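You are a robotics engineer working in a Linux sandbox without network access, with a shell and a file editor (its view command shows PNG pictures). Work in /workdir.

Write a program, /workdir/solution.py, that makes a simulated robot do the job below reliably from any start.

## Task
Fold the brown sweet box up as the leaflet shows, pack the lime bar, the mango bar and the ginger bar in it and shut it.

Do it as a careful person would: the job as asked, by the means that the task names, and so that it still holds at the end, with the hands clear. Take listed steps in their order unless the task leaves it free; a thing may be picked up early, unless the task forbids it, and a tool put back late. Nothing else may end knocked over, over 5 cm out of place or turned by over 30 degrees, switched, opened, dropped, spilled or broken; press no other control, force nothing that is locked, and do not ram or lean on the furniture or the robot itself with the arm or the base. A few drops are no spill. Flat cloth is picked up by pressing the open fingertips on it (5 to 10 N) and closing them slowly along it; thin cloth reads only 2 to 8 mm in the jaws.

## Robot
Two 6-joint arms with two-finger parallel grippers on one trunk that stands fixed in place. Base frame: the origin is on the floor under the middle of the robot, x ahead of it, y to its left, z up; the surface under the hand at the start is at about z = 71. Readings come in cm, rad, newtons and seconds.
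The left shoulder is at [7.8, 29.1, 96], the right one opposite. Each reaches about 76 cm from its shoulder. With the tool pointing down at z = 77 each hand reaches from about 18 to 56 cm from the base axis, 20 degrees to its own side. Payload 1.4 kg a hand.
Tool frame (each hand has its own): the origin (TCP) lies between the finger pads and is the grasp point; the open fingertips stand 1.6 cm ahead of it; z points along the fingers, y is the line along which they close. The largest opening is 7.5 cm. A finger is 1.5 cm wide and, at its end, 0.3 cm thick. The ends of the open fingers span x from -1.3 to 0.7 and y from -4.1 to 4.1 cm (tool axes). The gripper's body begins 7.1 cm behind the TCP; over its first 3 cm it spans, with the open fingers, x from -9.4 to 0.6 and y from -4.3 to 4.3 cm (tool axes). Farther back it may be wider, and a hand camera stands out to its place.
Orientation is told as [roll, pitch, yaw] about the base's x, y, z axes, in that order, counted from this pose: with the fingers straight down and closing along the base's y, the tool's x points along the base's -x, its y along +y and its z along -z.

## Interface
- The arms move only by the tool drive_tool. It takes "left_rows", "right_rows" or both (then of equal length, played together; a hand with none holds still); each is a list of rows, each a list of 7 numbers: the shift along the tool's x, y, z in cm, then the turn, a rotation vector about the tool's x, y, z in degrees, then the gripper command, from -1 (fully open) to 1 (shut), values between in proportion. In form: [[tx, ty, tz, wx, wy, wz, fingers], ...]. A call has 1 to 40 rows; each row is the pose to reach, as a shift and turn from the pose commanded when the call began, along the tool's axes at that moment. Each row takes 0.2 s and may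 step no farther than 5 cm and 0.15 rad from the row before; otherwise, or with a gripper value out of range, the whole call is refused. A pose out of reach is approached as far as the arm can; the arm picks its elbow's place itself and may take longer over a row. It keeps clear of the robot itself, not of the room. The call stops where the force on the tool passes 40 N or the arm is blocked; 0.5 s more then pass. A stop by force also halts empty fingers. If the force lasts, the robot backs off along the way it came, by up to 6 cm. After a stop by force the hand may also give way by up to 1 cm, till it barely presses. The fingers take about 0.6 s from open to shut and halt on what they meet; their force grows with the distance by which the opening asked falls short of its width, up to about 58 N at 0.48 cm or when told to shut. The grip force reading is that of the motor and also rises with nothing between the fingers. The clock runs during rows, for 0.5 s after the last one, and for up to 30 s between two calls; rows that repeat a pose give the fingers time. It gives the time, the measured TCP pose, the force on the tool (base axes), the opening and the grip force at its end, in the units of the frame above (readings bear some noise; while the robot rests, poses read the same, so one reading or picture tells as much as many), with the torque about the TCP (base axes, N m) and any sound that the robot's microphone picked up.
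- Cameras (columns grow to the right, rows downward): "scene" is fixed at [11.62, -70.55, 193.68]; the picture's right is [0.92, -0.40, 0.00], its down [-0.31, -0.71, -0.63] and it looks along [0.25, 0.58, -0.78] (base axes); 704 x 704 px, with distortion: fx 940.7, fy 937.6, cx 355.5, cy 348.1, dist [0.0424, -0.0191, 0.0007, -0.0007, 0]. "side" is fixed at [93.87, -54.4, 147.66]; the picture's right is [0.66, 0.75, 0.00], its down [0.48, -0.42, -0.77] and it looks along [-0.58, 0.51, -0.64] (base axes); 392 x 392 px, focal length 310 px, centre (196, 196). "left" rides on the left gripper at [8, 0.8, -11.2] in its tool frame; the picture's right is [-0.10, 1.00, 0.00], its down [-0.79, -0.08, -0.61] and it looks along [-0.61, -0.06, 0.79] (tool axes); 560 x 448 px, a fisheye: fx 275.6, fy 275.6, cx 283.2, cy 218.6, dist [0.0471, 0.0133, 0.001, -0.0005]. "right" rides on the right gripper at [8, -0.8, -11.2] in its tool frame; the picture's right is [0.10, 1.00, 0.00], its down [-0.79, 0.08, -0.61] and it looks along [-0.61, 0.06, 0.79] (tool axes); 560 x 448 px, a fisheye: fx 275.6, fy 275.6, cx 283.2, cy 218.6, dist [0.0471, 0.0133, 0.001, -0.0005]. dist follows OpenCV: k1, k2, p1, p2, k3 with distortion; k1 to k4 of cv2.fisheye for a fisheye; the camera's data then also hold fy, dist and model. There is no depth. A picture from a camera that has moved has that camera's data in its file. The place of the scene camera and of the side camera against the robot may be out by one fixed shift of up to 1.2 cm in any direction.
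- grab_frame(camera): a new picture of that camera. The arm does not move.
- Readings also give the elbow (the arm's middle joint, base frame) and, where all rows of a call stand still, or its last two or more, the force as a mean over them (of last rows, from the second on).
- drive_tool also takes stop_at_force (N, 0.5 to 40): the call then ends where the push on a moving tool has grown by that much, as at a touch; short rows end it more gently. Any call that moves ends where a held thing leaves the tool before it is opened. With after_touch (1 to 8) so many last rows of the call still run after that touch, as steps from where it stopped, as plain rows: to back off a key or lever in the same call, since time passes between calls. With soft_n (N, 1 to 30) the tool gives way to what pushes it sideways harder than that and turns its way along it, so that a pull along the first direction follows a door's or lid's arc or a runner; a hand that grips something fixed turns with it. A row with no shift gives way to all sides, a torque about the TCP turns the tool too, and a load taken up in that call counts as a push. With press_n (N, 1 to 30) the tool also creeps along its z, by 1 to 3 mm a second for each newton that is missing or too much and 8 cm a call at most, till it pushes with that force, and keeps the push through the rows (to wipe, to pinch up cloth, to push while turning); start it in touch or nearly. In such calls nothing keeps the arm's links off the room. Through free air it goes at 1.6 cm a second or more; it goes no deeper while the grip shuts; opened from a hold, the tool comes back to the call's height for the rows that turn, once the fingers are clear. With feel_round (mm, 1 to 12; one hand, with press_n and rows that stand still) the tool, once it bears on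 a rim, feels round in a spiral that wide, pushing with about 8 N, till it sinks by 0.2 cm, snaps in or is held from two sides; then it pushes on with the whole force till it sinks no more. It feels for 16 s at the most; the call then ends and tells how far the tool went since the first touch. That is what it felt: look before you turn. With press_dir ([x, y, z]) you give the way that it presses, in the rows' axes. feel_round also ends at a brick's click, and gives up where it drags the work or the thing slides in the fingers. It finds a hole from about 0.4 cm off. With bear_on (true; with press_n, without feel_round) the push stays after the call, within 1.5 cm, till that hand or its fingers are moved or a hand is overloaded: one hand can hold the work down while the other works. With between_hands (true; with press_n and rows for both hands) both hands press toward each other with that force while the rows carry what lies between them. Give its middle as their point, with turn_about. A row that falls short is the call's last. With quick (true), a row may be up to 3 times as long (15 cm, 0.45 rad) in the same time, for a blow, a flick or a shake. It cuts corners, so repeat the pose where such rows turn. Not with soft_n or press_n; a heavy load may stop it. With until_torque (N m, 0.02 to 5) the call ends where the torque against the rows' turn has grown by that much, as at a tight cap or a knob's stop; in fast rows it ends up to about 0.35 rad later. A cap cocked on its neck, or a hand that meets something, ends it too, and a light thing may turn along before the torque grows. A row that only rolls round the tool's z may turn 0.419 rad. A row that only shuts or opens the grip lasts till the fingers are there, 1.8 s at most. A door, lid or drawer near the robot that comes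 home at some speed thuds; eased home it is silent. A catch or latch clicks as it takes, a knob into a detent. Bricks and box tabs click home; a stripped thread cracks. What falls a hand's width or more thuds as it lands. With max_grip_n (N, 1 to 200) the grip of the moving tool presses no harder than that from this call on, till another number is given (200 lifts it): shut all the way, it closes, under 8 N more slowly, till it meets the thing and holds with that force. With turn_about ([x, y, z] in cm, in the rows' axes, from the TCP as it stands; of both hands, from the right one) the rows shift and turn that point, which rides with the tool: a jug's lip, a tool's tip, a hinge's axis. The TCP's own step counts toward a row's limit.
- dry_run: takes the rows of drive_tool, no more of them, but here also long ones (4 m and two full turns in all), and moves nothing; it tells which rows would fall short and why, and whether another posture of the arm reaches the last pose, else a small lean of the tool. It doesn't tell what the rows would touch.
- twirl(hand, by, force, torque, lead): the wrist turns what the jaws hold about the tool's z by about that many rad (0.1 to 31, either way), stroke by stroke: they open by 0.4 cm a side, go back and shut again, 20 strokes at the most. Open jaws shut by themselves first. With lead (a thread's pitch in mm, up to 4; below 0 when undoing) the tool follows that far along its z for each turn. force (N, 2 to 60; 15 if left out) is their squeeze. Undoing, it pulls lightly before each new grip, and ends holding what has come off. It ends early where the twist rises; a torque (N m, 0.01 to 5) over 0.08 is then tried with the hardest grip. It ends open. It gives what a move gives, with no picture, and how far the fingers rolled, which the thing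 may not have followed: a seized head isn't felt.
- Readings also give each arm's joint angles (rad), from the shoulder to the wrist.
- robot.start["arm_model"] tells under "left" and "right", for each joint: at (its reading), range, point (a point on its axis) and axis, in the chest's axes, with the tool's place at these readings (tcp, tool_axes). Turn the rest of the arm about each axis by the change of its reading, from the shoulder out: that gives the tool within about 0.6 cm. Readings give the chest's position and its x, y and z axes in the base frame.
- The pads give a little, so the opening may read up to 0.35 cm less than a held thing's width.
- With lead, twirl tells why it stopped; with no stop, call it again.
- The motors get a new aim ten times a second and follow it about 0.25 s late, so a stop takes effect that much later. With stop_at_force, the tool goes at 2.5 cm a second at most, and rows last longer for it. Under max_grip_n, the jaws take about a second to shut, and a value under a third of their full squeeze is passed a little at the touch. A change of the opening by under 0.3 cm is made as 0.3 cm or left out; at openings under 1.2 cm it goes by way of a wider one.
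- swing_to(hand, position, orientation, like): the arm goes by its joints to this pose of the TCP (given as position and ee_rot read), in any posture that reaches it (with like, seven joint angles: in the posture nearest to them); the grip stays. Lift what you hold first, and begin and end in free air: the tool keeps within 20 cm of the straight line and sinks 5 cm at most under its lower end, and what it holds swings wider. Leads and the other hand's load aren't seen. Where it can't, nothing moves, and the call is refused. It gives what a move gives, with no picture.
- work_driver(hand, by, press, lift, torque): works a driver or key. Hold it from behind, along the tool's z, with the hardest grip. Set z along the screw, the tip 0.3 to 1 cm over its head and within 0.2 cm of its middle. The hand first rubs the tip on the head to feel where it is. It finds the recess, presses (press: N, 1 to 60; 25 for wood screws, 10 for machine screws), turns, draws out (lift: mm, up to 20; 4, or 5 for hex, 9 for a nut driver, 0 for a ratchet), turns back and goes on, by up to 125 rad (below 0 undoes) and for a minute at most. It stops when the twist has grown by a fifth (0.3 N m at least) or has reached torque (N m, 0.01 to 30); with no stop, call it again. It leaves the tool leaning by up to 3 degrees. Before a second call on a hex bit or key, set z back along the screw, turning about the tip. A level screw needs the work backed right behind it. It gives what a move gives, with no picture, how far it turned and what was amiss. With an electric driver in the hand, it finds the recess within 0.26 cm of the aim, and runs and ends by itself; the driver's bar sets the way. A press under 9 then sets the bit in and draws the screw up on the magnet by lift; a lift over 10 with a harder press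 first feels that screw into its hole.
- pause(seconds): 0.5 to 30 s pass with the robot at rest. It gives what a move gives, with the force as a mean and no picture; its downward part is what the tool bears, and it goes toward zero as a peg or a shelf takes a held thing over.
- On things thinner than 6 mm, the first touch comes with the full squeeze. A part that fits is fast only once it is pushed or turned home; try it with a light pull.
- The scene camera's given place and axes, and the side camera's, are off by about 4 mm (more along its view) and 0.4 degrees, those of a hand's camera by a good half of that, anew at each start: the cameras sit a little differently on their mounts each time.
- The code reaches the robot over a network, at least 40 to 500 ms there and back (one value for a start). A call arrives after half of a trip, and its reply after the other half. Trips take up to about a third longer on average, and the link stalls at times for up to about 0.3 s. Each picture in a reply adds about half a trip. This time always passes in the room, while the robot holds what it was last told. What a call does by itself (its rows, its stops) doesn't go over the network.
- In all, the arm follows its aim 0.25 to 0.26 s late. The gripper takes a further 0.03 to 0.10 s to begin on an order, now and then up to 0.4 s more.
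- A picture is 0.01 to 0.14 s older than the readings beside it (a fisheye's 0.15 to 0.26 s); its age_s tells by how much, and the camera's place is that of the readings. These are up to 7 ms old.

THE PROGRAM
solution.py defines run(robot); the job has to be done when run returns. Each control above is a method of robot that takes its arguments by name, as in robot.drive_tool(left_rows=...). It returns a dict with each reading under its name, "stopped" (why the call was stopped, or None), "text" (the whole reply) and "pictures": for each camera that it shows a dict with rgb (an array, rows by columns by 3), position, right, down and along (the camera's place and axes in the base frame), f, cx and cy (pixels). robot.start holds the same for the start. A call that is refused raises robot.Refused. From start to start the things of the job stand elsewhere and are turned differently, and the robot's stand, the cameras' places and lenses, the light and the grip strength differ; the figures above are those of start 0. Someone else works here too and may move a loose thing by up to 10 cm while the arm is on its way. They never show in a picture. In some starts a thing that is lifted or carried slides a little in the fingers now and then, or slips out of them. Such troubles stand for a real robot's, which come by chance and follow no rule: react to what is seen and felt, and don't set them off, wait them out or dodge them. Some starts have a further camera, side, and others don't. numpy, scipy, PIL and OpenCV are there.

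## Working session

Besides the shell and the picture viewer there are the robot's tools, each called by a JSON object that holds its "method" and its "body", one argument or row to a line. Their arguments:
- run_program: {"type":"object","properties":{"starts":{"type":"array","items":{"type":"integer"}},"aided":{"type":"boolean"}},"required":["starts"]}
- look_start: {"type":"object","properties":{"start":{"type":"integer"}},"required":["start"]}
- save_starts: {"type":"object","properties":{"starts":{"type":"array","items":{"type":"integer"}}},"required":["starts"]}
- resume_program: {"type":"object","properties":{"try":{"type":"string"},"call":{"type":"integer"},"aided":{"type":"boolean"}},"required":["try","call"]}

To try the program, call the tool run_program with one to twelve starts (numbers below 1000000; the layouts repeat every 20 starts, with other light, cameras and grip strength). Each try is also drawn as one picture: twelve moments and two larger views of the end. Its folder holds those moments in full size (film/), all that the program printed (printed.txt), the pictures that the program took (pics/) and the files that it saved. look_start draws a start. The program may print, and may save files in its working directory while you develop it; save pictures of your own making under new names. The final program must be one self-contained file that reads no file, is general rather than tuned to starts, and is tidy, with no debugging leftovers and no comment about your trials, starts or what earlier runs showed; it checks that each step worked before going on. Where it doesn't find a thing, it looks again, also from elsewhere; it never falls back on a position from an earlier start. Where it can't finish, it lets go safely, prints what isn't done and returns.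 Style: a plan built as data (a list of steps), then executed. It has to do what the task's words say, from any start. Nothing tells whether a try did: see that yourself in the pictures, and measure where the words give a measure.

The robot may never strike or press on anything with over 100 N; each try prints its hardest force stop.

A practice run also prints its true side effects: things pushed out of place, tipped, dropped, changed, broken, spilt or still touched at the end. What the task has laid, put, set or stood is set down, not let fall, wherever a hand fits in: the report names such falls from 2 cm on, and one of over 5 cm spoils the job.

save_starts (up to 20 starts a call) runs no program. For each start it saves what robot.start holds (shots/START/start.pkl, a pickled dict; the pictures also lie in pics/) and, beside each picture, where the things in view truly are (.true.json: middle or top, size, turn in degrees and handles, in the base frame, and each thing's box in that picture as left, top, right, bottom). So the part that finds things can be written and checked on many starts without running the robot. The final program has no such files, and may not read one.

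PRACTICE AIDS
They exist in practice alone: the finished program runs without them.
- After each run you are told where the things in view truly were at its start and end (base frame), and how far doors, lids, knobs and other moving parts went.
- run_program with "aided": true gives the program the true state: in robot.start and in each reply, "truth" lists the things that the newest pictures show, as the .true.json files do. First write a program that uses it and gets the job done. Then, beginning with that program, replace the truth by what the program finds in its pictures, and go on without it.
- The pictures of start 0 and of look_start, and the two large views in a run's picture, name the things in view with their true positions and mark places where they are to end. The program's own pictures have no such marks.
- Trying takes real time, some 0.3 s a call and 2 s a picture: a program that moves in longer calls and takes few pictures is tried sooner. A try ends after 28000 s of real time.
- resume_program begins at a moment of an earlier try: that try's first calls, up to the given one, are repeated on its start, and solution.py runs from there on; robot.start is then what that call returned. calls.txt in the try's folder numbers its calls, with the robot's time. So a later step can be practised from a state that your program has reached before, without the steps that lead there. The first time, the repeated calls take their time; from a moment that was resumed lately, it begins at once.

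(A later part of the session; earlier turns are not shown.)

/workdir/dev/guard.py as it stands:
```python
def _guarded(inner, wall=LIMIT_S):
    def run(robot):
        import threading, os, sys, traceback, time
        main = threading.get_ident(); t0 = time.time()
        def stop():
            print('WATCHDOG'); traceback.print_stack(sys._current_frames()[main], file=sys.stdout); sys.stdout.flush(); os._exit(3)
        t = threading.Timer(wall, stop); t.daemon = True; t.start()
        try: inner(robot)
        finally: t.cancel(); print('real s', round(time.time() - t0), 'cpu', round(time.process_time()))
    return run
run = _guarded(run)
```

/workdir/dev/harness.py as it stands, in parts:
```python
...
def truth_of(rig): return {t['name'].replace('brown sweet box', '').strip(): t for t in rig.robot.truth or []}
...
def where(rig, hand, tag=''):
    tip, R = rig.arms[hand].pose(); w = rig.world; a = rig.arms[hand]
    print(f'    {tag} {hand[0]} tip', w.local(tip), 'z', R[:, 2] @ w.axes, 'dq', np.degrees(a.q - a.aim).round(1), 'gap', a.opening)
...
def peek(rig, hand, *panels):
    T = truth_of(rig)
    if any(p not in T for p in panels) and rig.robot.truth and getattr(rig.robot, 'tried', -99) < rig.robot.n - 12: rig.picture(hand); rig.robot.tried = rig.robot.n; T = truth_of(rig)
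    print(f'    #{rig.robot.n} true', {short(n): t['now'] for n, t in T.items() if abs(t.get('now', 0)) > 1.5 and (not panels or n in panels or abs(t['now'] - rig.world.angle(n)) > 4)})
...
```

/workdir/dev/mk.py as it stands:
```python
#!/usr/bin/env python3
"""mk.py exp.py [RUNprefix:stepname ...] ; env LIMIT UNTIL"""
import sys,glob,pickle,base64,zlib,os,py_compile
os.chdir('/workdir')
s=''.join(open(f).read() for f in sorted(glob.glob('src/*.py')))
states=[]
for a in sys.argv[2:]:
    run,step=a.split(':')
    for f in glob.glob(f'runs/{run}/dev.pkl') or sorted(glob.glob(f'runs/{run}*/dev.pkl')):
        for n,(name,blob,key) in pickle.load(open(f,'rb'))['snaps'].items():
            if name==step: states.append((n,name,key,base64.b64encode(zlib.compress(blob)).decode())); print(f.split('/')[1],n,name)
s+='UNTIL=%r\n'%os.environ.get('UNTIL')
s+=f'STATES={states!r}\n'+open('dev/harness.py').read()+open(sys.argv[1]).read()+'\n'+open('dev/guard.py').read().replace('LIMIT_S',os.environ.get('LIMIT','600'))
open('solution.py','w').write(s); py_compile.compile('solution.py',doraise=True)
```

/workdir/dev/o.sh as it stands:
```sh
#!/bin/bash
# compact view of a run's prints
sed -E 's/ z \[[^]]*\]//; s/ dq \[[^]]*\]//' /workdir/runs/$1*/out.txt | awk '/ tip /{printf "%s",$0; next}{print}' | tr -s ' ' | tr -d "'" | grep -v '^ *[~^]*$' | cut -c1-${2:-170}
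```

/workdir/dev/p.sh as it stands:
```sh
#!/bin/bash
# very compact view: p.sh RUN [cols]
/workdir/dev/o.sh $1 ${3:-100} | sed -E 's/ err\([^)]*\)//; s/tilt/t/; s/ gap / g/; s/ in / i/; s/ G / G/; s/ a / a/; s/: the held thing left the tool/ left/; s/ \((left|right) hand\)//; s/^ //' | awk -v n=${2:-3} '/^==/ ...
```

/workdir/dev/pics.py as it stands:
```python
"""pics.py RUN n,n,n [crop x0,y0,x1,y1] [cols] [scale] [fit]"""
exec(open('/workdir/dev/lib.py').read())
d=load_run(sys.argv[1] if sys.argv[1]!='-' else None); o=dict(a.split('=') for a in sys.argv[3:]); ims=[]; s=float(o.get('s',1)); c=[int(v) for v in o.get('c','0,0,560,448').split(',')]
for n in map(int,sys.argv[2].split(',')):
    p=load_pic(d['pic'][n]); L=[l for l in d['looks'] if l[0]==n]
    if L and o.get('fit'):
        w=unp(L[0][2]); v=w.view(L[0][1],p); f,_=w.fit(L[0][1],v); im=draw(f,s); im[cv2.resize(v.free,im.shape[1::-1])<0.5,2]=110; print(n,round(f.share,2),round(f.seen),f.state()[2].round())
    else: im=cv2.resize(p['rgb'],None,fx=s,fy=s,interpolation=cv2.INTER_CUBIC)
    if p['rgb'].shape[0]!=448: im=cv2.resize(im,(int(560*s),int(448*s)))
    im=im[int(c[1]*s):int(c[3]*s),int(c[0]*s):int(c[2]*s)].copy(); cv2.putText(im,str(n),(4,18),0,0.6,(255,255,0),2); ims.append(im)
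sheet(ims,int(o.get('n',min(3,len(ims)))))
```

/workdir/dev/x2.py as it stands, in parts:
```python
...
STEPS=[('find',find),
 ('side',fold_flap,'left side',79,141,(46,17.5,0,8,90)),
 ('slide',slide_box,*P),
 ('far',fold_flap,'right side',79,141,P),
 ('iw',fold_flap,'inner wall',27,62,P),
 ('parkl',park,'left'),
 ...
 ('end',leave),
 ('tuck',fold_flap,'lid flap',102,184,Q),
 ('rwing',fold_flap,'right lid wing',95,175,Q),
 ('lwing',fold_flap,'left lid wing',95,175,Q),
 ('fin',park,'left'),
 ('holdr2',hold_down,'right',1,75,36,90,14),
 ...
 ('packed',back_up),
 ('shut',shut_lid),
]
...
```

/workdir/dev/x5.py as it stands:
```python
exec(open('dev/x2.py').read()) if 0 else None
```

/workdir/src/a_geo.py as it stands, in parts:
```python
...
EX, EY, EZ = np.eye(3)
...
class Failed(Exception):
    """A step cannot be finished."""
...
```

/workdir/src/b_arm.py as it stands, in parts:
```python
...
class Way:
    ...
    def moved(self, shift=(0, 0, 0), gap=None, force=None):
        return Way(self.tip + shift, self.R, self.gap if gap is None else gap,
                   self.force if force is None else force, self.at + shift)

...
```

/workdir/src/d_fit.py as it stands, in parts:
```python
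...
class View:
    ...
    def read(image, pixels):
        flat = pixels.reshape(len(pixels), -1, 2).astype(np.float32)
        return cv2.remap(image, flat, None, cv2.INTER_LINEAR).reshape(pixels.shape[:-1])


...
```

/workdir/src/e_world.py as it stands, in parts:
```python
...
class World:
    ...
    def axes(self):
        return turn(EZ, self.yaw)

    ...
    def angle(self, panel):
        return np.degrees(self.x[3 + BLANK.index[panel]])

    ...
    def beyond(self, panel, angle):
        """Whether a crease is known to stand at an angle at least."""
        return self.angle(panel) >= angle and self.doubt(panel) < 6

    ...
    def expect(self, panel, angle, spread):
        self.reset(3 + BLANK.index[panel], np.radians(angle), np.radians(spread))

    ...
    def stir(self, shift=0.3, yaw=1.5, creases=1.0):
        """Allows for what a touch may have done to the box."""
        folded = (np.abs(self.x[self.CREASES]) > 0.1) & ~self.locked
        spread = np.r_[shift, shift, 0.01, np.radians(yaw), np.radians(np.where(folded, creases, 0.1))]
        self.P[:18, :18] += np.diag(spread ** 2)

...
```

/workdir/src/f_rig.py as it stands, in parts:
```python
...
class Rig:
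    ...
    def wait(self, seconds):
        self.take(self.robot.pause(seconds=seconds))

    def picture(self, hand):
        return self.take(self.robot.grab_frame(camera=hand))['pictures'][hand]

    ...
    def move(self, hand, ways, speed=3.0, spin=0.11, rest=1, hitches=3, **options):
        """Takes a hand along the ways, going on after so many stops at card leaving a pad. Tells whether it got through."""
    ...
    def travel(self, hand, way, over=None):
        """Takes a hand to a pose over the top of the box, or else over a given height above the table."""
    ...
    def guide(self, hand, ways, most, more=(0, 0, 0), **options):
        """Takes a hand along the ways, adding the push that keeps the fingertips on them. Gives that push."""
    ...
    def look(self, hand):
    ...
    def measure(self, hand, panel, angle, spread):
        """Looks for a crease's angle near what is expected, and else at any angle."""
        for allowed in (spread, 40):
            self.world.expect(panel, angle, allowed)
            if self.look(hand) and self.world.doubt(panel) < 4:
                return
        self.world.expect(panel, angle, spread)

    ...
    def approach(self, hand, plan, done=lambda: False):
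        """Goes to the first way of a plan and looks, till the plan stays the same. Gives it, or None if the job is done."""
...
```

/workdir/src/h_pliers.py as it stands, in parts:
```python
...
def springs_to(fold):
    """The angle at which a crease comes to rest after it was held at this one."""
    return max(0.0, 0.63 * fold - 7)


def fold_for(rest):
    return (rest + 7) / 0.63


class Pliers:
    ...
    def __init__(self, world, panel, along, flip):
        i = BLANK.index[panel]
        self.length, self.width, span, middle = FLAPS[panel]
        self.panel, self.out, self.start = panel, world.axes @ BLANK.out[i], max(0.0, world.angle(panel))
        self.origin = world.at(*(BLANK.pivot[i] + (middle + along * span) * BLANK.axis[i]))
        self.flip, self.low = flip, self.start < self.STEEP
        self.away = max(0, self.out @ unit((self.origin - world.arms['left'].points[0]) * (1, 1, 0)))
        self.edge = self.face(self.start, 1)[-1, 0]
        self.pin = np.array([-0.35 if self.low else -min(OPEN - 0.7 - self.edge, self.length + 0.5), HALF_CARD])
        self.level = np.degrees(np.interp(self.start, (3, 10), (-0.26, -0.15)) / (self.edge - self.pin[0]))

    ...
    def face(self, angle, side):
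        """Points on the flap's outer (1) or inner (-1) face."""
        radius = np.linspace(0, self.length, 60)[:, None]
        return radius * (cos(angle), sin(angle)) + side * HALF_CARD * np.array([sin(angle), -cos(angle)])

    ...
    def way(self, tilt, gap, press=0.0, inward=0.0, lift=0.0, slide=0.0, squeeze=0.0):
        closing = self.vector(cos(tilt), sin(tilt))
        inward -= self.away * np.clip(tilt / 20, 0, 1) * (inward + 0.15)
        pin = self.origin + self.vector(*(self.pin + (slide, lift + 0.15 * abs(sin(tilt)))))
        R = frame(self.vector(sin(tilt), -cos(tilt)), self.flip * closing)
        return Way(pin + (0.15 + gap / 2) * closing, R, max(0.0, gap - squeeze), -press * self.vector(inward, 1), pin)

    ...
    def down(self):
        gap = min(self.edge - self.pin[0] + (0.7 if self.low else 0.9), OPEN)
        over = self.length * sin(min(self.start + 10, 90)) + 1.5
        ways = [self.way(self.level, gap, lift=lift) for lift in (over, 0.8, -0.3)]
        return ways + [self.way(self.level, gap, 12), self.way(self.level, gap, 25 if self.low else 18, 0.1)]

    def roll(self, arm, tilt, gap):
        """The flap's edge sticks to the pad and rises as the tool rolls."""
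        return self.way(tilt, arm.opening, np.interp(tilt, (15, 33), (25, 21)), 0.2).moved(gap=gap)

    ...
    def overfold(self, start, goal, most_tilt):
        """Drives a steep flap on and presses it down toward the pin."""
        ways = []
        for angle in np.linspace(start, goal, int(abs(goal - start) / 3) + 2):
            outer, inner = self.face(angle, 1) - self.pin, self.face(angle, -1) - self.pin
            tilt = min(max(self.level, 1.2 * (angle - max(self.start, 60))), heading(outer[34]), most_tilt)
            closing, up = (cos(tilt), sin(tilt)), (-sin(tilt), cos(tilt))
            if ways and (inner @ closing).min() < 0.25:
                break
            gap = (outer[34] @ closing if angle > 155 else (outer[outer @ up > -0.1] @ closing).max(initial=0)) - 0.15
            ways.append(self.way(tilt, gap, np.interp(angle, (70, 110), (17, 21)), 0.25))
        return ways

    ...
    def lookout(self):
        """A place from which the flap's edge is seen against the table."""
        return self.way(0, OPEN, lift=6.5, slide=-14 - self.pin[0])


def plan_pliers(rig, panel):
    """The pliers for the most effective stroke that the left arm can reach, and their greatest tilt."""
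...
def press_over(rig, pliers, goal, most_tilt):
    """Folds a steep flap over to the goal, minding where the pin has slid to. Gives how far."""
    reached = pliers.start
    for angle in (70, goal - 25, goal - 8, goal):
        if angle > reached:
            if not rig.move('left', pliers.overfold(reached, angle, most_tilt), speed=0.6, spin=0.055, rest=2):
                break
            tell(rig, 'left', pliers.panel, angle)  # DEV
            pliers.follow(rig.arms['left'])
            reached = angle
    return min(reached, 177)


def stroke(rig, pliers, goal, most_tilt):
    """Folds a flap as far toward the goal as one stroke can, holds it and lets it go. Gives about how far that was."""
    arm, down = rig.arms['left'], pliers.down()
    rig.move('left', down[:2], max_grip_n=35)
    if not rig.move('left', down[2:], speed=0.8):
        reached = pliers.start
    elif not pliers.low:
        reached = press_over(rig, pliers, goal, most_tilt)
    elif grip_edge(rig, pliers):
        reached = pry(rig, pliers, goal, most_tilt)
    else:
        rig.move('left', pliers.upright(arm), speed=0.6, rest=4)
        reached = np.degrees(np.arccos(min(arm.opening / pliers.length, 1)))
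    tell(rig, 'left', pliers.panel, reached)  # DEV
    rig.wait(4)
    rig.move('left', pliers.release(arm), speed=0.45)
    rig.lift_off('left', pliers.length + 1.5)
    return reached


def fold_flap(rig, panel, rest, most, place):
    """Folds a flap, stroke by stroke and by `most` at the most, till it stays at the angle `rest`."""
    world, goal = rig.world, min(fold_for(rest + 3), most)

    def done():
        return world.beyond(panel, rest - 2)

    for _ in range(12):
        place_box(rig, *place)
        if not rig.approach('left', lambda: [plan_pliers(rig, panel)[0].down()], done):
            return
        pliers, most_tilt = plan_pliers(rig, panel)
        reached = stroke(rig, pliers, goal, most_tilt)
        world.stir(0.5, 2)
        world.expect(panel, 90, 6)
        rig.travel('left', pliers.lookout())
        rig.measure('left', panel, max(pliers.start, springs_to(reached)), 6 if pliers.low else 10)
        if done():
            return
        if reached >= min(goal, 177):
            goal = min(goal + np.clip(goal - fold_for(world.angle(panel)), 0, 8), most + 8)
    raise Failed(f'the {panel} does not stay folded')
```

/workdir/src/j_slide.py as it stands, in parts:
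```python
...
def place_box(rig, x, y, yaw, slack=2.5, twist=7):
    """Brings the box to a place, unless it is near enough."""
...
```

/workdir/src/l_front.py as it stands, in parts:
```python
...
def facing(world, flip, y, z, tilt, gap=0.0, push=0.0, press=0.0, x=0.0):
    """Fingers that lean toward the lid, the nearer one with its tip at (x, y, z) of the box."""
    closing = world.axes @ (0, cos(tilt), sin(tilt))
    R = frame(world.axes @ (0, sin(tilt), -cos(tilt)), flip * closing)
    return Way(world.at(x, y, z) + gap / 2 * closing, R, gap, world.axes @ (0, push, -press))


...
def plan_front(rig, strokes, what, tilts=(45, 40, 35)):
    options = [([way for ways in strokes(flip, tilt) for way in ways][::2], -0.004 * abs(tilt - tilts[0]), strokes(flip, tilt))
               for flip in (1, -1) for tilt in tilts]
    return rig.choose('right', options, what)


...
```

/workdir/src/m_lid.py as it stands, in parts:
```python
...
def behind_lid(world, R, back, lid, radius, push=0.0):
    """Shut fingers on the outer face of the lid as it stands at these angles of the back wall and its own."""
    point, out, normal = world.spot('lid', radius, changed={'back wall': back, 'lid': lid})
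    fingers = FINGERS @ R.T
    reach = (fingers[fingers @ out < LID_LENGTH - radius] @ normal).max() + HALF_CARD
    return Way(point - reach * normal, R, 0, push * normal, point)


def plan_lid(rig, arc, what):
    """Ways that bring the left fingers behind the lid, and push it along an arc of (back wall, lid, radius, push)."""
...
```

```bash
cd /workdir && python3 - <<'EOF'
s=open('src/h_pliers.py').read()
def rep(a,b):
    global s
    assert s.count(a)==1,a
    s=s.replace(a,b)
rep("""        self.edge = self.face(self.start, 1)[-1, 0]
""","""        self.edge, self.press = self.face(self.start, 1)[-1, 0], np.interp(self.start, (18, 30, 45), (25, 20, 18))
""")
rep("self.way(self.level, gap, 25 if self.low else 18, 0.1)]","self.way(self.level, gap, self.press, 0.1)]")
rep("np.interp(tilt, (15, 33), (25, 21)), 0.2)","min(self.press, np.interp(tilt, (15, 33), (25, 21))), 0.2)")
rep("1.2 * (angle - max(self.start, 60))","1.1 * (angle - max(self.start, 78))")
rep("for angle in (70, goal - 25, goal - 8, goal):","for angle in (78, 105, goal - 20, goal - 7, goal):")
rep("    return min(reached, 177)\n","    return reached\n")
i=s.index("def fold_flap")
s=s[:i]+'''def fold_flap(rig, panel, least, goal, place):
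    """Folds a flap toward the goal, stroke by stroke, till it stays at the least angle."""
    world, most = rig.world, min(goal + 12, 176)

    def done():
        return world.beyond(panel, least)

    for _ in range(12):
        place_box(rig, *place)
        if not rig.approach('left', lambda: [plan_pliers(rig, panel)[0].down()], done):
            return
        pliers, most_tilt = plan_pliers(rig, panel)
        reached = stroke(rig, pliers, goal, most_tilt)
        world.stir(0.5, 2)
        world.expect(panel, 90, 6)
        rig.travel('left', pliers.lookout())
        rig.measure('left', panel, max(pliers.start, springs_to(reached)), 6 if pliers.low else 10)
        if done():
            return
        if reached >= goal:
            goal = min(goal + np.clip(fold_for(least + 3) - fold_for(world.angle(panel)), 0, 8), most)
    raise Failed(f'the {panel} does not stay folded')
'''
open('src/h_pliers.py','w').write(s)
s=open('dev/x2.py').read()
rep("'left side',79,141,","'left side',77,141,")
rep("'right side',79,141,","'right side',77,141,")
rep("'inner wall',27,62,","'inner wall',25,59,")
rep(""" ('tuck',fold_flap,'lid flap',102,184,Q),
 ('rwing',fold_flap,'right lid wing',95,175,Q),
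 ('lwing',fold_flap,'left lid wing',95,175,Q),
""",""" ('tuck',fold_flap,'right lid wing',86,160,Q),
 ('lwing',fold_flap,'left lid wing',86,160,Q),
 ('flap',fold_flap,'lid flap',80,150,Q),
""")
open('dev/x2.py','w').write(s)
EOF
UNTIL=packed LIMIT=2400 dev/mk.py dev/x2.py 062:tuck
```

```text
062_start1 651 tuck
```

{"method": "resume_program", "body": {
  "try": "062_start1",
  "call": 651,
  "aided": true
}}

```text
start 1: the program ran to its end; ended at 1957 s after 497 calls; force stops 0; side effects: none; picture: runs/068_start1/film.png
truly, at the start (base frame, cm): brown sweet box middle [48.5, 18.4, 73.1], turned -6.0 degrees; lime bar middle [40.9, -11.4, 74.7], turned -91.0 degrees; brown sweet box inside top [48.5, 18.5, 73.3], turned -6.0 degrees; mango bar middle [48.9, -11.4, 74.7], turned -91.0 degrees; ginger bar middle [56.9, -11.5, 74.7], turned -91.0 degrees; brown sweet box left side middle [38.0, 19.6, 73.1], turned to -0.0 degrees (shut 90.0, open 0.0); brown sweet box left front ear middle [36.9, 9.9, 73.1], turned to -0.0 degrees (shut 90.0, open 0.0); brown sweet box left back ear middle [39.1, 29.0, 73.1], turned to 0.0 degrees (shut 90.0, open 0.0); sweets board middle [48.9, -11.4, 73.4], turned -91.0 degrees; brown sweet box front wall middle [47.4, 8.9, 73.1], turned to -0.0 degrees (shut 90.0, open 0.0); brown sweet box wall top middle [47.1, 6.2, 73.1], turned to -0.0 degrees (shut 90.0, open 0.0); brown sweet box back wall middle [49.5, 27.8, 73.1], turned to -0.0 degrees (shut 90.0, open 0.0); brown sweet box inner wall middle [46.8, 3.6, 73.1], turned to 0.0 degrees (shut 90.0, open 0.0); brown sweet box left lid wing middle [41.2, 38.2, 73.1], turned to 0.0 degrees (shut 90.0, open 0.0); brown sweet box right side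 middle [58.9, 17.2, 73.1], turned to -0.0 degrees (shut 90.0, open 0.0); brown sweet box lid middle [50.6, 36.8, 73.1], turned to 0.0 degrees (shut 90.0, open 0.0)
truly, at the end (base frame, cm): brown sweet box middle [42.8, 10.6, 73.1], turned -13.0 degrees; lime bar middle [47.4, 10.0, 74.1], turned -101.0 degrees; brown sweet box inside top [42.8, 10.8, 73.3], turned -13.0 degrees; mango bar middle [43.4, 11.0, 74.1], turned -100.0 degrees; ginger bar middle [38.7, 12.0, 74.1], turned -102.0 degrees; brown sweet box left side middle [34.8, 12.4, 75.5], turned to 89.0 degrees (shut 90.0, open 0.0); brown sweet box wall top middle [41.3, 3.9, 77.9], turned to 77.7 degrees (shut 90.0, open 0.0); brown sweet box left back ear middle [38.9, 18.7, 75.5], turned to 85.5 degrees (shut 90.0, open 0.0); brown sweet box inner wall middle [41.3, 4.3, 75.7], turned to 101.2 degrees (shut 90.0, open 0.0); brown sweet box front wall middle [41.2, 3.6, 75.5], turned to 89.5 degrees (shut 90.0, open 0.0); brown sweet box back wall middle [44.7, 19.2, 74.8], turned to 45.2 degrees (shut 90.0, open 0.0); brown sweet box left lid wing middle [38.0, 24.9, 83.2], turned to 89.7 degrees (shut 90.0, open 0.0); brown sweet box right back ear middle [49.7, 16.3, 75.6], turned to 85.0 degrees (shut 90.0, open 0.0); brown sweet box right side middle [50.8, 8.8, 75.5], turned to 88.5 degrees (shut 90.0, open 0.0); brown sweet box lid middle [45.8, 24.5, 82.0], turned to 10.8 degrees (shut 90.0, open 0.0); brown sweet box right lid wing middle [53.2, 21.5, 83.2], turned to 85.4 degrees (shut 90.0, open 0.0)
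truly, parts that move: brown sweet box left side turns from 90 (shut) to 0 (open) degrees: -0 at the start, -0 to 90.9 on the way, 89 at the end; brown sweet box left front ear turns from 90 (shut) to 0 (open) degrees: -0 at the start, -0 to 89.6 on the way, 89.6 at the end; brown sweet box left back ear turns from 90 (shut) to 0 (open) degrees: 0 at the start, 0 to 90.1 on the way, 85.5 at the end; brown sweet box front wall turns from 90 (shut) to 0 (open) degrees: -0 at the start, -0 to 89.5 on the way, 89.5 at the end; brown sweet box wall top turns from 90 (shut) to 0 (open) degrees: -0 at the start, -0 to 78.1 on the way, 77.7 at the end; brown sweet box back wall turns from 90 (shut) to 0 (open) degrees: -0 at the start, -0.1 to 90.5 on the way, 45.2 at the end; brown sweet box inner wall turns from 90 (shut) to 0 (open) degrees: 0 at the start, 0 to 101.2 on the way, 101.2 at the end; brown sweet box left lid wing turns from 90 (shut) to 0 (open) degrees: 0 at the start, 0 to 153.1 on the way, 89.7 at the end
real s 1212 cpu 30
```

```bash
cd /workdir; dev/p.sh 068 6 70 | sed -E 's/#[0-9]+ //g; s/[lr] 0\.[0-9]+\/[0-9]+ //g; s/\{name[^|]*//g' | cut -c1-260 | awk '/== holdr2/{g=1} {if(!g||/==|Fail|seen/)print}' | cut -c1-250
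```

```text
resumed tuck 651 mismatch 0.02 | 
== tuck @652 t=1045.8
box 40.1 11.6 -12 ls 88/89 l | box 41.5 11.4 -13 | box 41.5 11.6 -12 | 3.75 t -2.7 i0.00 g3.70 G15.3 a2.3 | 30.0 t 27.3 i-0.00 g3.57 G8.8 a31.2 | box 41.5 11.7 -12 rlw 10/13
box 41.5 11.6 -12 | 3.71 t -1.1 i-0.21 g3.61 G16.4 a16.1 | 46.21 t 35.1 i-0.21 g3.49 G8.9 a52.8 | box 41.2 11.5 -12 rlw 23/27 | box 41.2 11.5 -12 rlw 23/27 | 3.5 t -1.2 i-0.28 g3.28 G12.1 a30.7
3.33 t -1.7 i-0.35 g3.21 G15.6 a29.9 | 3.21 t -0.9 i-0.35 g3.11 G17.0 a31.6 | 64.14 t 40.0 i-0.50 g2.94 G8.1 a74.9 | box 40.8 11.5 -11 rbe 85/80 r | box 40.8 11.5 -11 rbe 85/80 r | box 40.8 11.5 -11 rbe 84/80 
78 t -1.0 i-4.13 g4.62 G0.0 a81.0 | 105 t 28.6 i-4.06 g4.47 G0.2 a104.5 | 140 t 30.1 i-3.69 g2.83 G0.9 a125.8 | 153 t 29.2 i-3.48 g2.16 G0.8 a135.0 | 160 t 27.3 i-3.22 g1.57 G0.1 a148.7 | 160 t 27.3 i-3.22 g1.57 G0.1 a148.7
box 40.6 11.5 -10 rbe 85/80 r | 
== lwing @744 t=1219.0
box 40.6 11.5 -10 | 3.75 t -4.2 i0.89 g3.51 G2.8 a0.0 | 3.52 t -4.1 i1.01 g3.38 G10.7 a0.1 | 3.43 t -4.6 i1.12 g3.21 G1.1 a-0.0 | 3.17 t -4.3 i1.15 g3.15 G14.2 a0.0 | 18.41 t 14.5 i1.50 g2.81 G0.0 a0.0
box 40.4 11.4 -10 | box 40.4 11.4 -10 | box 41.7 11.3 -12 | box 41.7 11.5 -12 | 3.75 t -4.4 i1.32 g3.46 G0.6 a0.0 | 3.42 t -4.5 i1.51 g3.21 G2.9 a0.0
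3.19 t -5.0 i1.64 g2.88 G1.7 a0.0 | 2.94 t -5.2 i1.58 g2.67 G0.1 a0.0 | 0.0 t -5.2 i1.58 g2.67 G0.1 a0.0 | box 41.5 11.5 -12 | box 41.5 11.5 -12 | 3.75 t -4.2 i1.27 g3.51 G4.4 a0.0
3.55 t -4.3 i1.42 g3.36 G2.7 a0.0 | 3.31 t -4.6 i1.52 g3.02 G0.0 a0.0 | 2.98 t -4.8 i1.51 g2.73 G0.1 a0.0 | 0.06 t -4.8 i1.51 g2.73 G0.1 a0.0 | box 41.4 11.5 -12 | box 41.4 11.6 -12
3.75 t -4.3 i1.23 g3.44 G1.3 a0.0 | 3.49 t -4.7 i1.27 g3.23 G0.0 a0.0 | 3.16 t -4.4 i1.30 g3.09 G13.9 a0.0 | 12.21 t 7.7 i1.51 g2.77 G0.1 a0.0 | box 41.2 11.6 -11 lbe 87/84 | box 41.2 11.7 -11 lbe 87/84
3.75 t -4.3 i1.05 g3.55 G1.8 a0.0 | 3.5 t -4.6 i1.17 g3.23 G1.1 a0.0 | 3.24 t -4.6 i1.27 g3.11 G9.8 a0.0 | 3.13 t -4.9 i1.34 g2.94 G2.4 a-0.0 | 0.22 t -4.9 i1.34 g2.94 G2.4 a-0.0 | box 41.0 11.7 -11 lbe 87/84
box 41.0 11.8 -11 lbe 87/84 | 3.75 t -4.6 i0.73 g3.49 G0.1 a0.0 | 3.42 t -4.1 i0.71 g3.32 G9.3 a0.0 | 3.3 t -4.1 i0.70 g3.32 G16.2 a0.0 | 38.26 t 34.3 i0.96 g3.30 G14.8 a36.0 | box 40.8 12.1 -9 lbe 87/84 ll
box 40.8 12.1 -9 lbe 87/84 | 3.67 t -4.3 i0.34 g3.49 G13.2 a12.2 | 3.51 t -2.7 i0.42 g3.38 G16.3 a13.1 | 53.59 t 37.1 i0.60 g3.36 G16.5 a52.1 | box 40.6 12.0 -9 lbe 87/84 l | box 40.7 12.1 -9 lbe 87/84
3.4 t -3.6 i0.10 g3.30 G14.4 a26.1 | 3.27 t -1.8 i0.26 g3.07 G11.4 a29.9 | 3.08 t -3.0 i0.17 g3.04 G17.1 a30.0 | 65.7 t 37.1 i0.25 g2.96 G13.0 a71.0 | box 40.6 12.1 -9 lbe 88/84 ll | box 40.7 12.2 -9 lbe 87/84
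78 t 1.2 i-2.94 g4.41 G0.1 a69.8 | 105 t 29.5 i-2.61 g3.42 G0.0 a106.6 | 140 t 31.2 i-2.56 g1.83 G0.0 a143.6 | 153 t 30.9 i-2.55 g1.47 G0.0 a153.1 | 160 t 31.0 i-2.55 g1.47 G0.0 a153.1 | 160 t 31.0 i-2.55 g1.47 G0.0 a153.1
box 40.5 12.0 -9 lbe 88/84 l | 
== flap @941 t=1558.9
box 40.5 12.1 -9 lbe 87/84 | 3.73 t -3.6 i0.04 g3.70 G16.6 a0.7 | 30.0 t 24.7 i-0.06 g3.59 G10.9 a28.0 | box 40.4 12.1 -9 lf 11/11 ll | box 40.5 12.0 -9 | box 41.7 11.4 -12
box 41.6 11.5 -12 | 3.69 t -2.8 i-0.22 g3.61 G26.3 a12.5 | 52.47 t 39.0 i-0.40 g3.49 G10.7 a54.7 | box 41.5 11.5 -12 lf 28/28 rl | box 41.5 11.5 -12 rlw 90/85 | 3.35 t -3.3 i-0.21 g3.15 G18.2 a30.3
57.79 t 27.2 i-0.42 g3.09 G8.0 a62.4 | box 41.4 11.3 -12 lf 33/34 | box 41.5 11.4 -12 rlw 89/85 | 3.14 t -3.6 i-0.20 g2.75 G3.1 a41.6 | 86.94 t -3.3 i-0.46 g0.21 G34.2 a86.4 | box 41.1 10.6 -13 lf 50/49 
box 41.1 10.6 -12 rlw 89/85 | 78 t -1.0 i-4.22 g5.06 G0.0 a72.0 | 105 t 26.8 i-4.31 g4.66 G0.1 a100.1 | 130 t 28.0 i-4.27 g3.25 G0.0 a123.4 | 143 t 27.1 i-4.20 g2.92 G0.0 a132.6 | 150 t 25.1 i-4.14 g2.56 G0.0 a142.5
150 t 25.1 i-4.14 g2.56 G0.0 a142.5 | box 41.1 10.6 -12 lf 85/84  | 
== fin @1040 t=1748.3
== holdr2 @1042 t=1752.9
box 41.1 10.6 -12 | hold r tip [0.56 1.41 0.36] g0.0== liftlid @1048 t=1767.3 | left hand out of reach, approached as far as the arm can=row 23 | left hand out of reach, approached as far as the arm can=row 1  | left hand out of reach, approached as 
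== back @1065 t=1798.2
== gor2 @1082 t=1835.5
== last @1086 t=1847.8
== lime @1088 t=1852.8
box 41.1 10.6 -13 | seen lime [ 2.67 -22.13 1.22] 102 0.12 | box 41.0 10.6 -12 | bar lime [ 38.87 -11.29 74.18] 90 [9.6 3.6 1.7] 0.06 | grip r tip [ 2.37 -21.72 1.15] g3.596.1 | box 41.1 10.6 -12
laid r tip [4.15 0.68 0.54] g3.59 box 41.3 10.6 - | seen lime [4.07 0.55 0.93] 90 0.09 | 
== mango @1106 t=1886.6
box 41.3 10.7 -12 | box 41.3 10.5 -12 | seen mango [ 10.39 -20.44 0.94] 102 0.13 | box 41.2 10.5 -12 | bar mango [ 47.01 -11.36 74.07] 90 [9.6 3.6 1.7] 0.07 | grip r tip [ 10.1 -20.09 0.92] g3.596.6
box 41.2 10.5 -12 | laid r tip [-0.25 0.63 0.59] g3.59 box 41.3 10.5  | seen mango [-0.21 0.7 0.66] 90 0.13 | 
== ginger @1127 t=1921.9
box 41.3 10.5 -12 | box 41.2 10.4 -12 | seen ginger [ 18.39 -18.62 1.09] 101 0.11 | box 41.2 10.3 -12 | bar ginger [ 55.21 -11.6 74.09] 90 [9.6 3.6 1.7] 0.07 | grip r tip [ 18.25 -18.52 0.73] g3.596.3
box 41.2 10.3 -12 | laid r tip [-4.37 0.69 0.61] g3.59 box 40.9 10.3  | seen ginger [-4.26 0.71 1.01] 91 0.08 | 
== packed @1148 t=1956.7
```

```bash
cd /workdir; cat > src/o_shut.py <<'EOF'


# ---------------------------------------------------------------- shutting the box

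def shut_lid(rig):
    world = rig.world
    P = ('back wall', 'lid', 'lid flap', 'left lid wing', 'right lid wing')

    def show(hand):
        where(rig, hand); rig.picture('right'); rig.wait(0.5); peek(rig, 'right', *P); b = truth_of(rig).get(''); print('      ', b and (b['centre'], b.get('tilt')))

    def strokes(flip, tilt):
        return [facing(world, flip, y, z, tilt) for y, z in ((-10, 6), (-7.7, 3.5))], [facing(world, flip, y, z, tilt) for y, z in ((-9.5, 4), (-9.5, 7), (-5.7, 6.7), (-5.7, 5.9), (-10, 7))]

    fence, tuck = rig.approach('right', lambda: plan_front(rig, strokes, 'the front wall'))
    rig.move('right', fence[1:], speed=1.0, max_grip_n=10)
    arc = [(58, 12, 11.5, 0.6), (72, 15, 10.5, 1.0), (86, 20, 9.5, 1.5), (90, 35, 8.5, 1.8), (90, 50, 7.5, 2.2), (90, 60, 6.5, 2.6)]
    down, push = rig.approach('left', lambda: plan_lid(rig, arc, 'the lid'))
    rig.move('left', down, speed=1.5, max_grip_n=10)
    rig.move('left', push, speed=1.0); show('left')
    R = push[0].R
    more = rig.guide('left', [behind_lid(world, R, 90, 66, 6.2, 2.8)], 2, speed=0.8); show('left')
    rig.move('right', tuck[:2], speed=1.5)
    world.expect('back wall', 88, 2); world.expect('lid', 66, 4); world.stir(0.3, 1, 1); rig.look('right')
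    ahead = -world.axes[:, 1]
    rig.move('left', [behind_lid(world, R, 90, 66, 6.2, 2.8).moved(force=behind_lid(world, R, 90, 66, 6.2, 2.8).force + more + 1.0 * ahead)], speed=0.8)
    rmore = rig.guide('right', [tuck[2].moved(1.5 * ahead, force=-0.5 * ahead), tuck[2].moved(force=-2 * ahead)], 4, speed=0.8); show('right')
    for lid in (71, 76):
        more = rig.guide('left', [behind_lid(world, R, 90, lid, 6.2, 2.8)], 3, more, speed=0.8); show('left')
    rig.move('right', tuck[4:], speed=1.0); show('right')
    for step in ((90, 83, 7.5, 3), (90, 90, 9, 3), (90, 91, 10, 4), (90, 91, 10, 8), (90, 91, 10, 14)):
        rig.move('left', [behind_lid(world, R, *step)], speed=0.8, rest=2); show('left')
    rig.wait(4)
    rig.move('left', [behind_lid(world, R, 90, 90, 10)], speed=0.8); rig.move('left', [behind_lid(world, R, 90, 90, 10).moved(5 * EZ)], speed=0.8); show('left')
    rig.wait(10); show('left')
EOF
sed -i "/('packed',back_up),/d; s/('shut',shut_lid)/('packed',shut_lid)/" dev/x2.py; LIMIT=600 dev/mk.py dev/x2.py 068:packed
```

```text
068_start1 1148 packed
```

{"method": "resume_program", "body": {
  "try": "068_start1",
  "call": 1148,
  "aided": true
}}

```text
start 1: the program ran to its end; ended at 2048 s after 65 calls; force stops 0; side effects: none; picture: runs/069_start1/film.png
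truly, at the start (base frame, cm): brown sweet box middle [48.5, 18.4, 73.1], turned -6.0 degrees; lime bar middle [40.9, -11.4, 74.7], turned -91.0 degrees; brown sweet box inside top [48.5, 18.5, 73.3], turned -6.0 degrees; mango bar middle [48.9, -11.4, 74.7], turned -91.0 degrees; ginger bar middle [56.9, -11.5, 74.7], turned -91.0 degrees; brown sweet box left side middle [38.0, 19.6, 73.1], turned to -0.0 degrees (shut 90.0, open 0.0); brown sweet box left front ear middle [36.9, 9.9, 73.1], turned to -0.0 degrees (shut 90.0, open 0.0); brown sweet box left back ear middle [39.1, 29.0, 73.1], turned to 0.0 degrees (shut 90.0, open 0.0); sweets board middle [48.9, -11.4, 73.4], turned -91.0 degrees; brown sweet box front wall middle [47.4, 8.9, 73.1], turned to -0.0 degrees (shut 90.0, open 0.0); brown sweet box wall top middle [47.1, 6.2, 73.1], turned to -0.0 degrees (shut 90.0, open 0.0); brown sweet box back wall middle [49.5, 27.8, 73.1], turned to -0.0 degrees (shut 90.0, open 0.0); brown sweet box inner wall middle [46.8, 3.6, 73.1], turned to 0.0 degrees (shut 90.0, open 0.0); brown sweet box left lid wing middle [41.2, 38.2, 73.1], turned to 0.0 degrees (shut 90.0, open 0.0); brown sweet box right side middle [58.9, 17.2, 73.1], turned to -0.0 degrees (shut 90.0, open 0.0); brown sweet box lid middle [50.6, 36.8, 73.1], turned to 0.0 degrees (shut 90.0, open 0.0)
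truly, at the end (base frame, cm): brown sweet box middle [42.8, 10.1, 73.1], turned -12.0 degrees; lime bar middle [47.5, 9.5, 74.1], turned -101.0 degrees; brown sweet box inside top [42.9, 10.2, 73.3], turned -12.0 degrees; mango bar middle [43.5, 10.5, 74.1], turned -100.0 degrees; ginger bar middle [38.8, 11.4, 74.1], turned -102.0 degrees; brown sweet box wall top middle [41.4, 3.4, 77.9], turned to 77.7 degrees (shut 90.0, open 0.0); brown sweet box lid flap middle [41.6, 4.3, 78.5], turned to 92.0 degrees (shut 90.0, open 0.0); brown sweet box lid middle [43.0, 11.0, 79.1], turned to 82.7 degrees (shut 90.0, open 0.0); brown sweet box front wall middle [41.3, 3.1, 75.5], turned to 89.5 degrees (shut 90.0, open 0.0); brown sweet box inner wall middle [41.4, 3.8, 75.7], turned to 101.2 degrees (shut 90.0, open 0.0); brown sweet box left front ear middle [36.2, 4.5, 75.5], turned to 89.6 degrees (shut 90.0, open 0.0); brown sweet box left lid wing middle [35.4, 12.0, 77.4], turned to 89.7 degrees (shut 90.0, open 0.0); brown sweet box right lid wing middle [50.5, 8.7, 77.4], turned to 87.5 degrees (shut 90.0, open 0.0); brown sweet box left side middle [34.9, 11.8, 75.5], turned to 89.5 degrees (shut 90.0, open 0.0); brown sweet box back wall middle [44.4, 17.2, 75.5], turned to 86.3 degrees (shut 90.0, open 0.0); brown sweet box right side middle [50.8, 8.3, 75.5], turned to 89.5 degrees (shut 90.0, open 0.0)
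truly, parts that move: brown sweet box left side turns from 90 (shut) to 0 (open) degrees: -0 at the start, -0 to 90.9 on the way, 89.5 at the end; brown sweet box left front ear turns from 90 (shut) to 0 (open) degrees: -0 at the start, -0 to 89.6 on the way, 89.6 at the end; brown sweet box left back ear turns from 90 (shut) to 0 (open) degrees: 0 at the start, 0 to 90.1 on the way, 90 at the end; brown sweet box front wall turns from 90 (shut) to 0 (open) degrees: -0 at the start, -0 to 89.5 on the way, 89.5 at the end; brown sweet box wall top turns from 90 (shut) to 0 (open) degrees: -0 at the start, -0 to 78.1 on the way, 77.7 at the end; brown sweet box back wall turns from 90 (shut) to 0 (open) degrees: -0 at the start, -0.1 to 90.5 on the way, 86.3 at the end; brown sweet box inner wall turns from 90 (shut) to 0 (open) degrees: 0 at the start, 0 to 101.2 on the way, 101.2 at the end; brown sweet box left lid wing turns from 90 (shut) to 0 (open) degrees: 0 at the start, 0 to 153.1 on the way, 89.7 at the end
real s 141 cpu 4
```

```bash
cd /workdir && dev/o.sh 069 150 | grep -v force
```

```text
resumed packed 1148 mismatch 0.04
== packed @1149 t=1957.8
 #1152 r 0.70/216 box 41.0 10.4 -13 err(-1.8 -0.2 0.1 0 t0) ls 91/89 lfe 89 lbe 84/86 rs 90/88 rfe 87 rbe 85/85 fw 89/90 wt 79/78 iw 102/101 bw 46/45 
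 #1156 l 0.75/79 box 41.0 10.3 -13 err(-1.8 -0.3 0.1 0 t0)
 l tip [-0.15 1.25 8.39] gap 0.0 #1160 true {lid: 62.1, lf: 83.5, llw: 89.7, bw: 90.5, rlw: 86.4, lbe: 90.0, rbe: 90.0}
 ([42.7, 10.6, 73.1], 0)
 l tip [-0.18 1.66 7.32] gap 0.0 #1167 true {lid: 70.1, lf: 83.5, bw: 90.4, llw: 89.7, lbe: 89.8, rlw: 86.7, rbe: 89.8}
 ([42.7, 10.6, 73.1], 0)
 #1170 r 0.73/125 box 41.0 10.2 -13 err(-1.8 -0.4 0.2 0 t0) lbe 82/90 rbe 85/90 bw 93/90 lid 67/70
 r tip [-0.07 -5.53 6.72] gap 0.0 #1177 true {lf: 108.1, lid: 70.1, bw: 90.1, llw: 89.7, lbe: 89.7, rlw: 86.7, rbe: 89.7}
 ([42.8, 10.6, 73.1], 0)
 l tip [-0.13 1.52 7.04] gap 0.0 #1182 true {lf: 108.1, lid: 73.7, bw: 89.3, llw: 89.7, lbe: 89.5, rlw: 86.8, rbe: 89.5}
 ([42.8, 10.6, 73.1], 0)
 l tip [0.16 1.42 6.61] gap 0.0 #1186 true {lid: 77.7, lf: 107.0, bw: 89.1, llw: 89.7, lbe: 89.5, rlw: 87.0, rbe: 89.5}
 ([43.1, 10.6, 73.1], 0)
 r tip [ 0.02 -9.71 7.01] gap 0.0 #1189 true {lid: 78.1, lf: 96.8, bw: 90.0, llw: 89.7, lbe: 89.6, rlw: 87.0, rbe: 89.9}
 ([43.1, 10.6, 73.1], 0)
 l tip [0.1 0.32 5.47] gap 0.0 #1192 true {lid: 87.8, lf: 92.3, bw: 90.5, llw: 89.7, lbe: 90.0, rbe: 90.2}
 ([42.9, 10.3, 73.1], 0)
 l tip [ 0.06 -1.4 4.86] gap 0.0 #1195 true {lid: 92.3, lf: 88.0, llw: 89.7, bw: 90.5, rlw: 87.7, lbe: 90.0}
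 ([42.8, 10.2, 73.1], 0)
 l tip [ 0.19 -2.29 4.79] gap 0.0 #1198 true {lid: 92.3, lf: 88.0, llw: 89.7, bw: 90.5, rlw: 87.7}
 ([42.8, 10.1, 73.1], 0)
 l tip [ 0.22 -2.29 4.72] gap 0.0 #1201 true {lid: 92.3, lf: 88.0, llw: 89.7, bw: 90.5, rlw: 87.7}
 ([42.8, 10.1, 73.1], 0)
 l tip [ 0.17 -2.32 4.65] gap 0.0 #1204 true {lid: 92.4, lf: 88.0, llw: 89.7, bw: 90.5, rlw: 87.7}
 ([42.8, 10.1, 73.1], 0)
 l tip [ 0.08 -2.85 10.36] gap 0.0 #1209 true {lf: 92.0, lid: 82.7, llw: 89.7, rlw: 87.5, bw: 86.3}
 ([42.8, 10.1, 73.1], 0)
 l tip [ 0.1 -2.87 10.38] gap 0.0 #1212 true {lf: 92.0, lid: 82.7, llw: 89.7, rlw: 87.5, bw: 86.3}
 ([42.8, 10.1, 73.1], 0)
== done @1213 t=2047.7
```

```bash
cd /workdir; grep force runs/069*/out.txt | sed -E 's/ +#[0-9]+ true.*//' | tr -s ' '; python3 dev/pics.py 069 1159,1170,1176,1185,1208 s=0.55 n=3 2>&1 | tail -2
```

```text
 force [ 0.1 0.3 -1.17] miss [ 0.18 -0.01 0.27]
 force [-0.38 -1.9 0.96] miss [-0.07 -0.19 -0.06]
 force [-0.1 1.61 -0.59] miss [-0.01 -0.04 -0.06]
 force [ 2. -1.73 -2.99] miss [ 0.13 -0.1 0.05]
 force [ 1.93 -2.74 -3.73] miss [-0.16 -0.19 -0.02]
```

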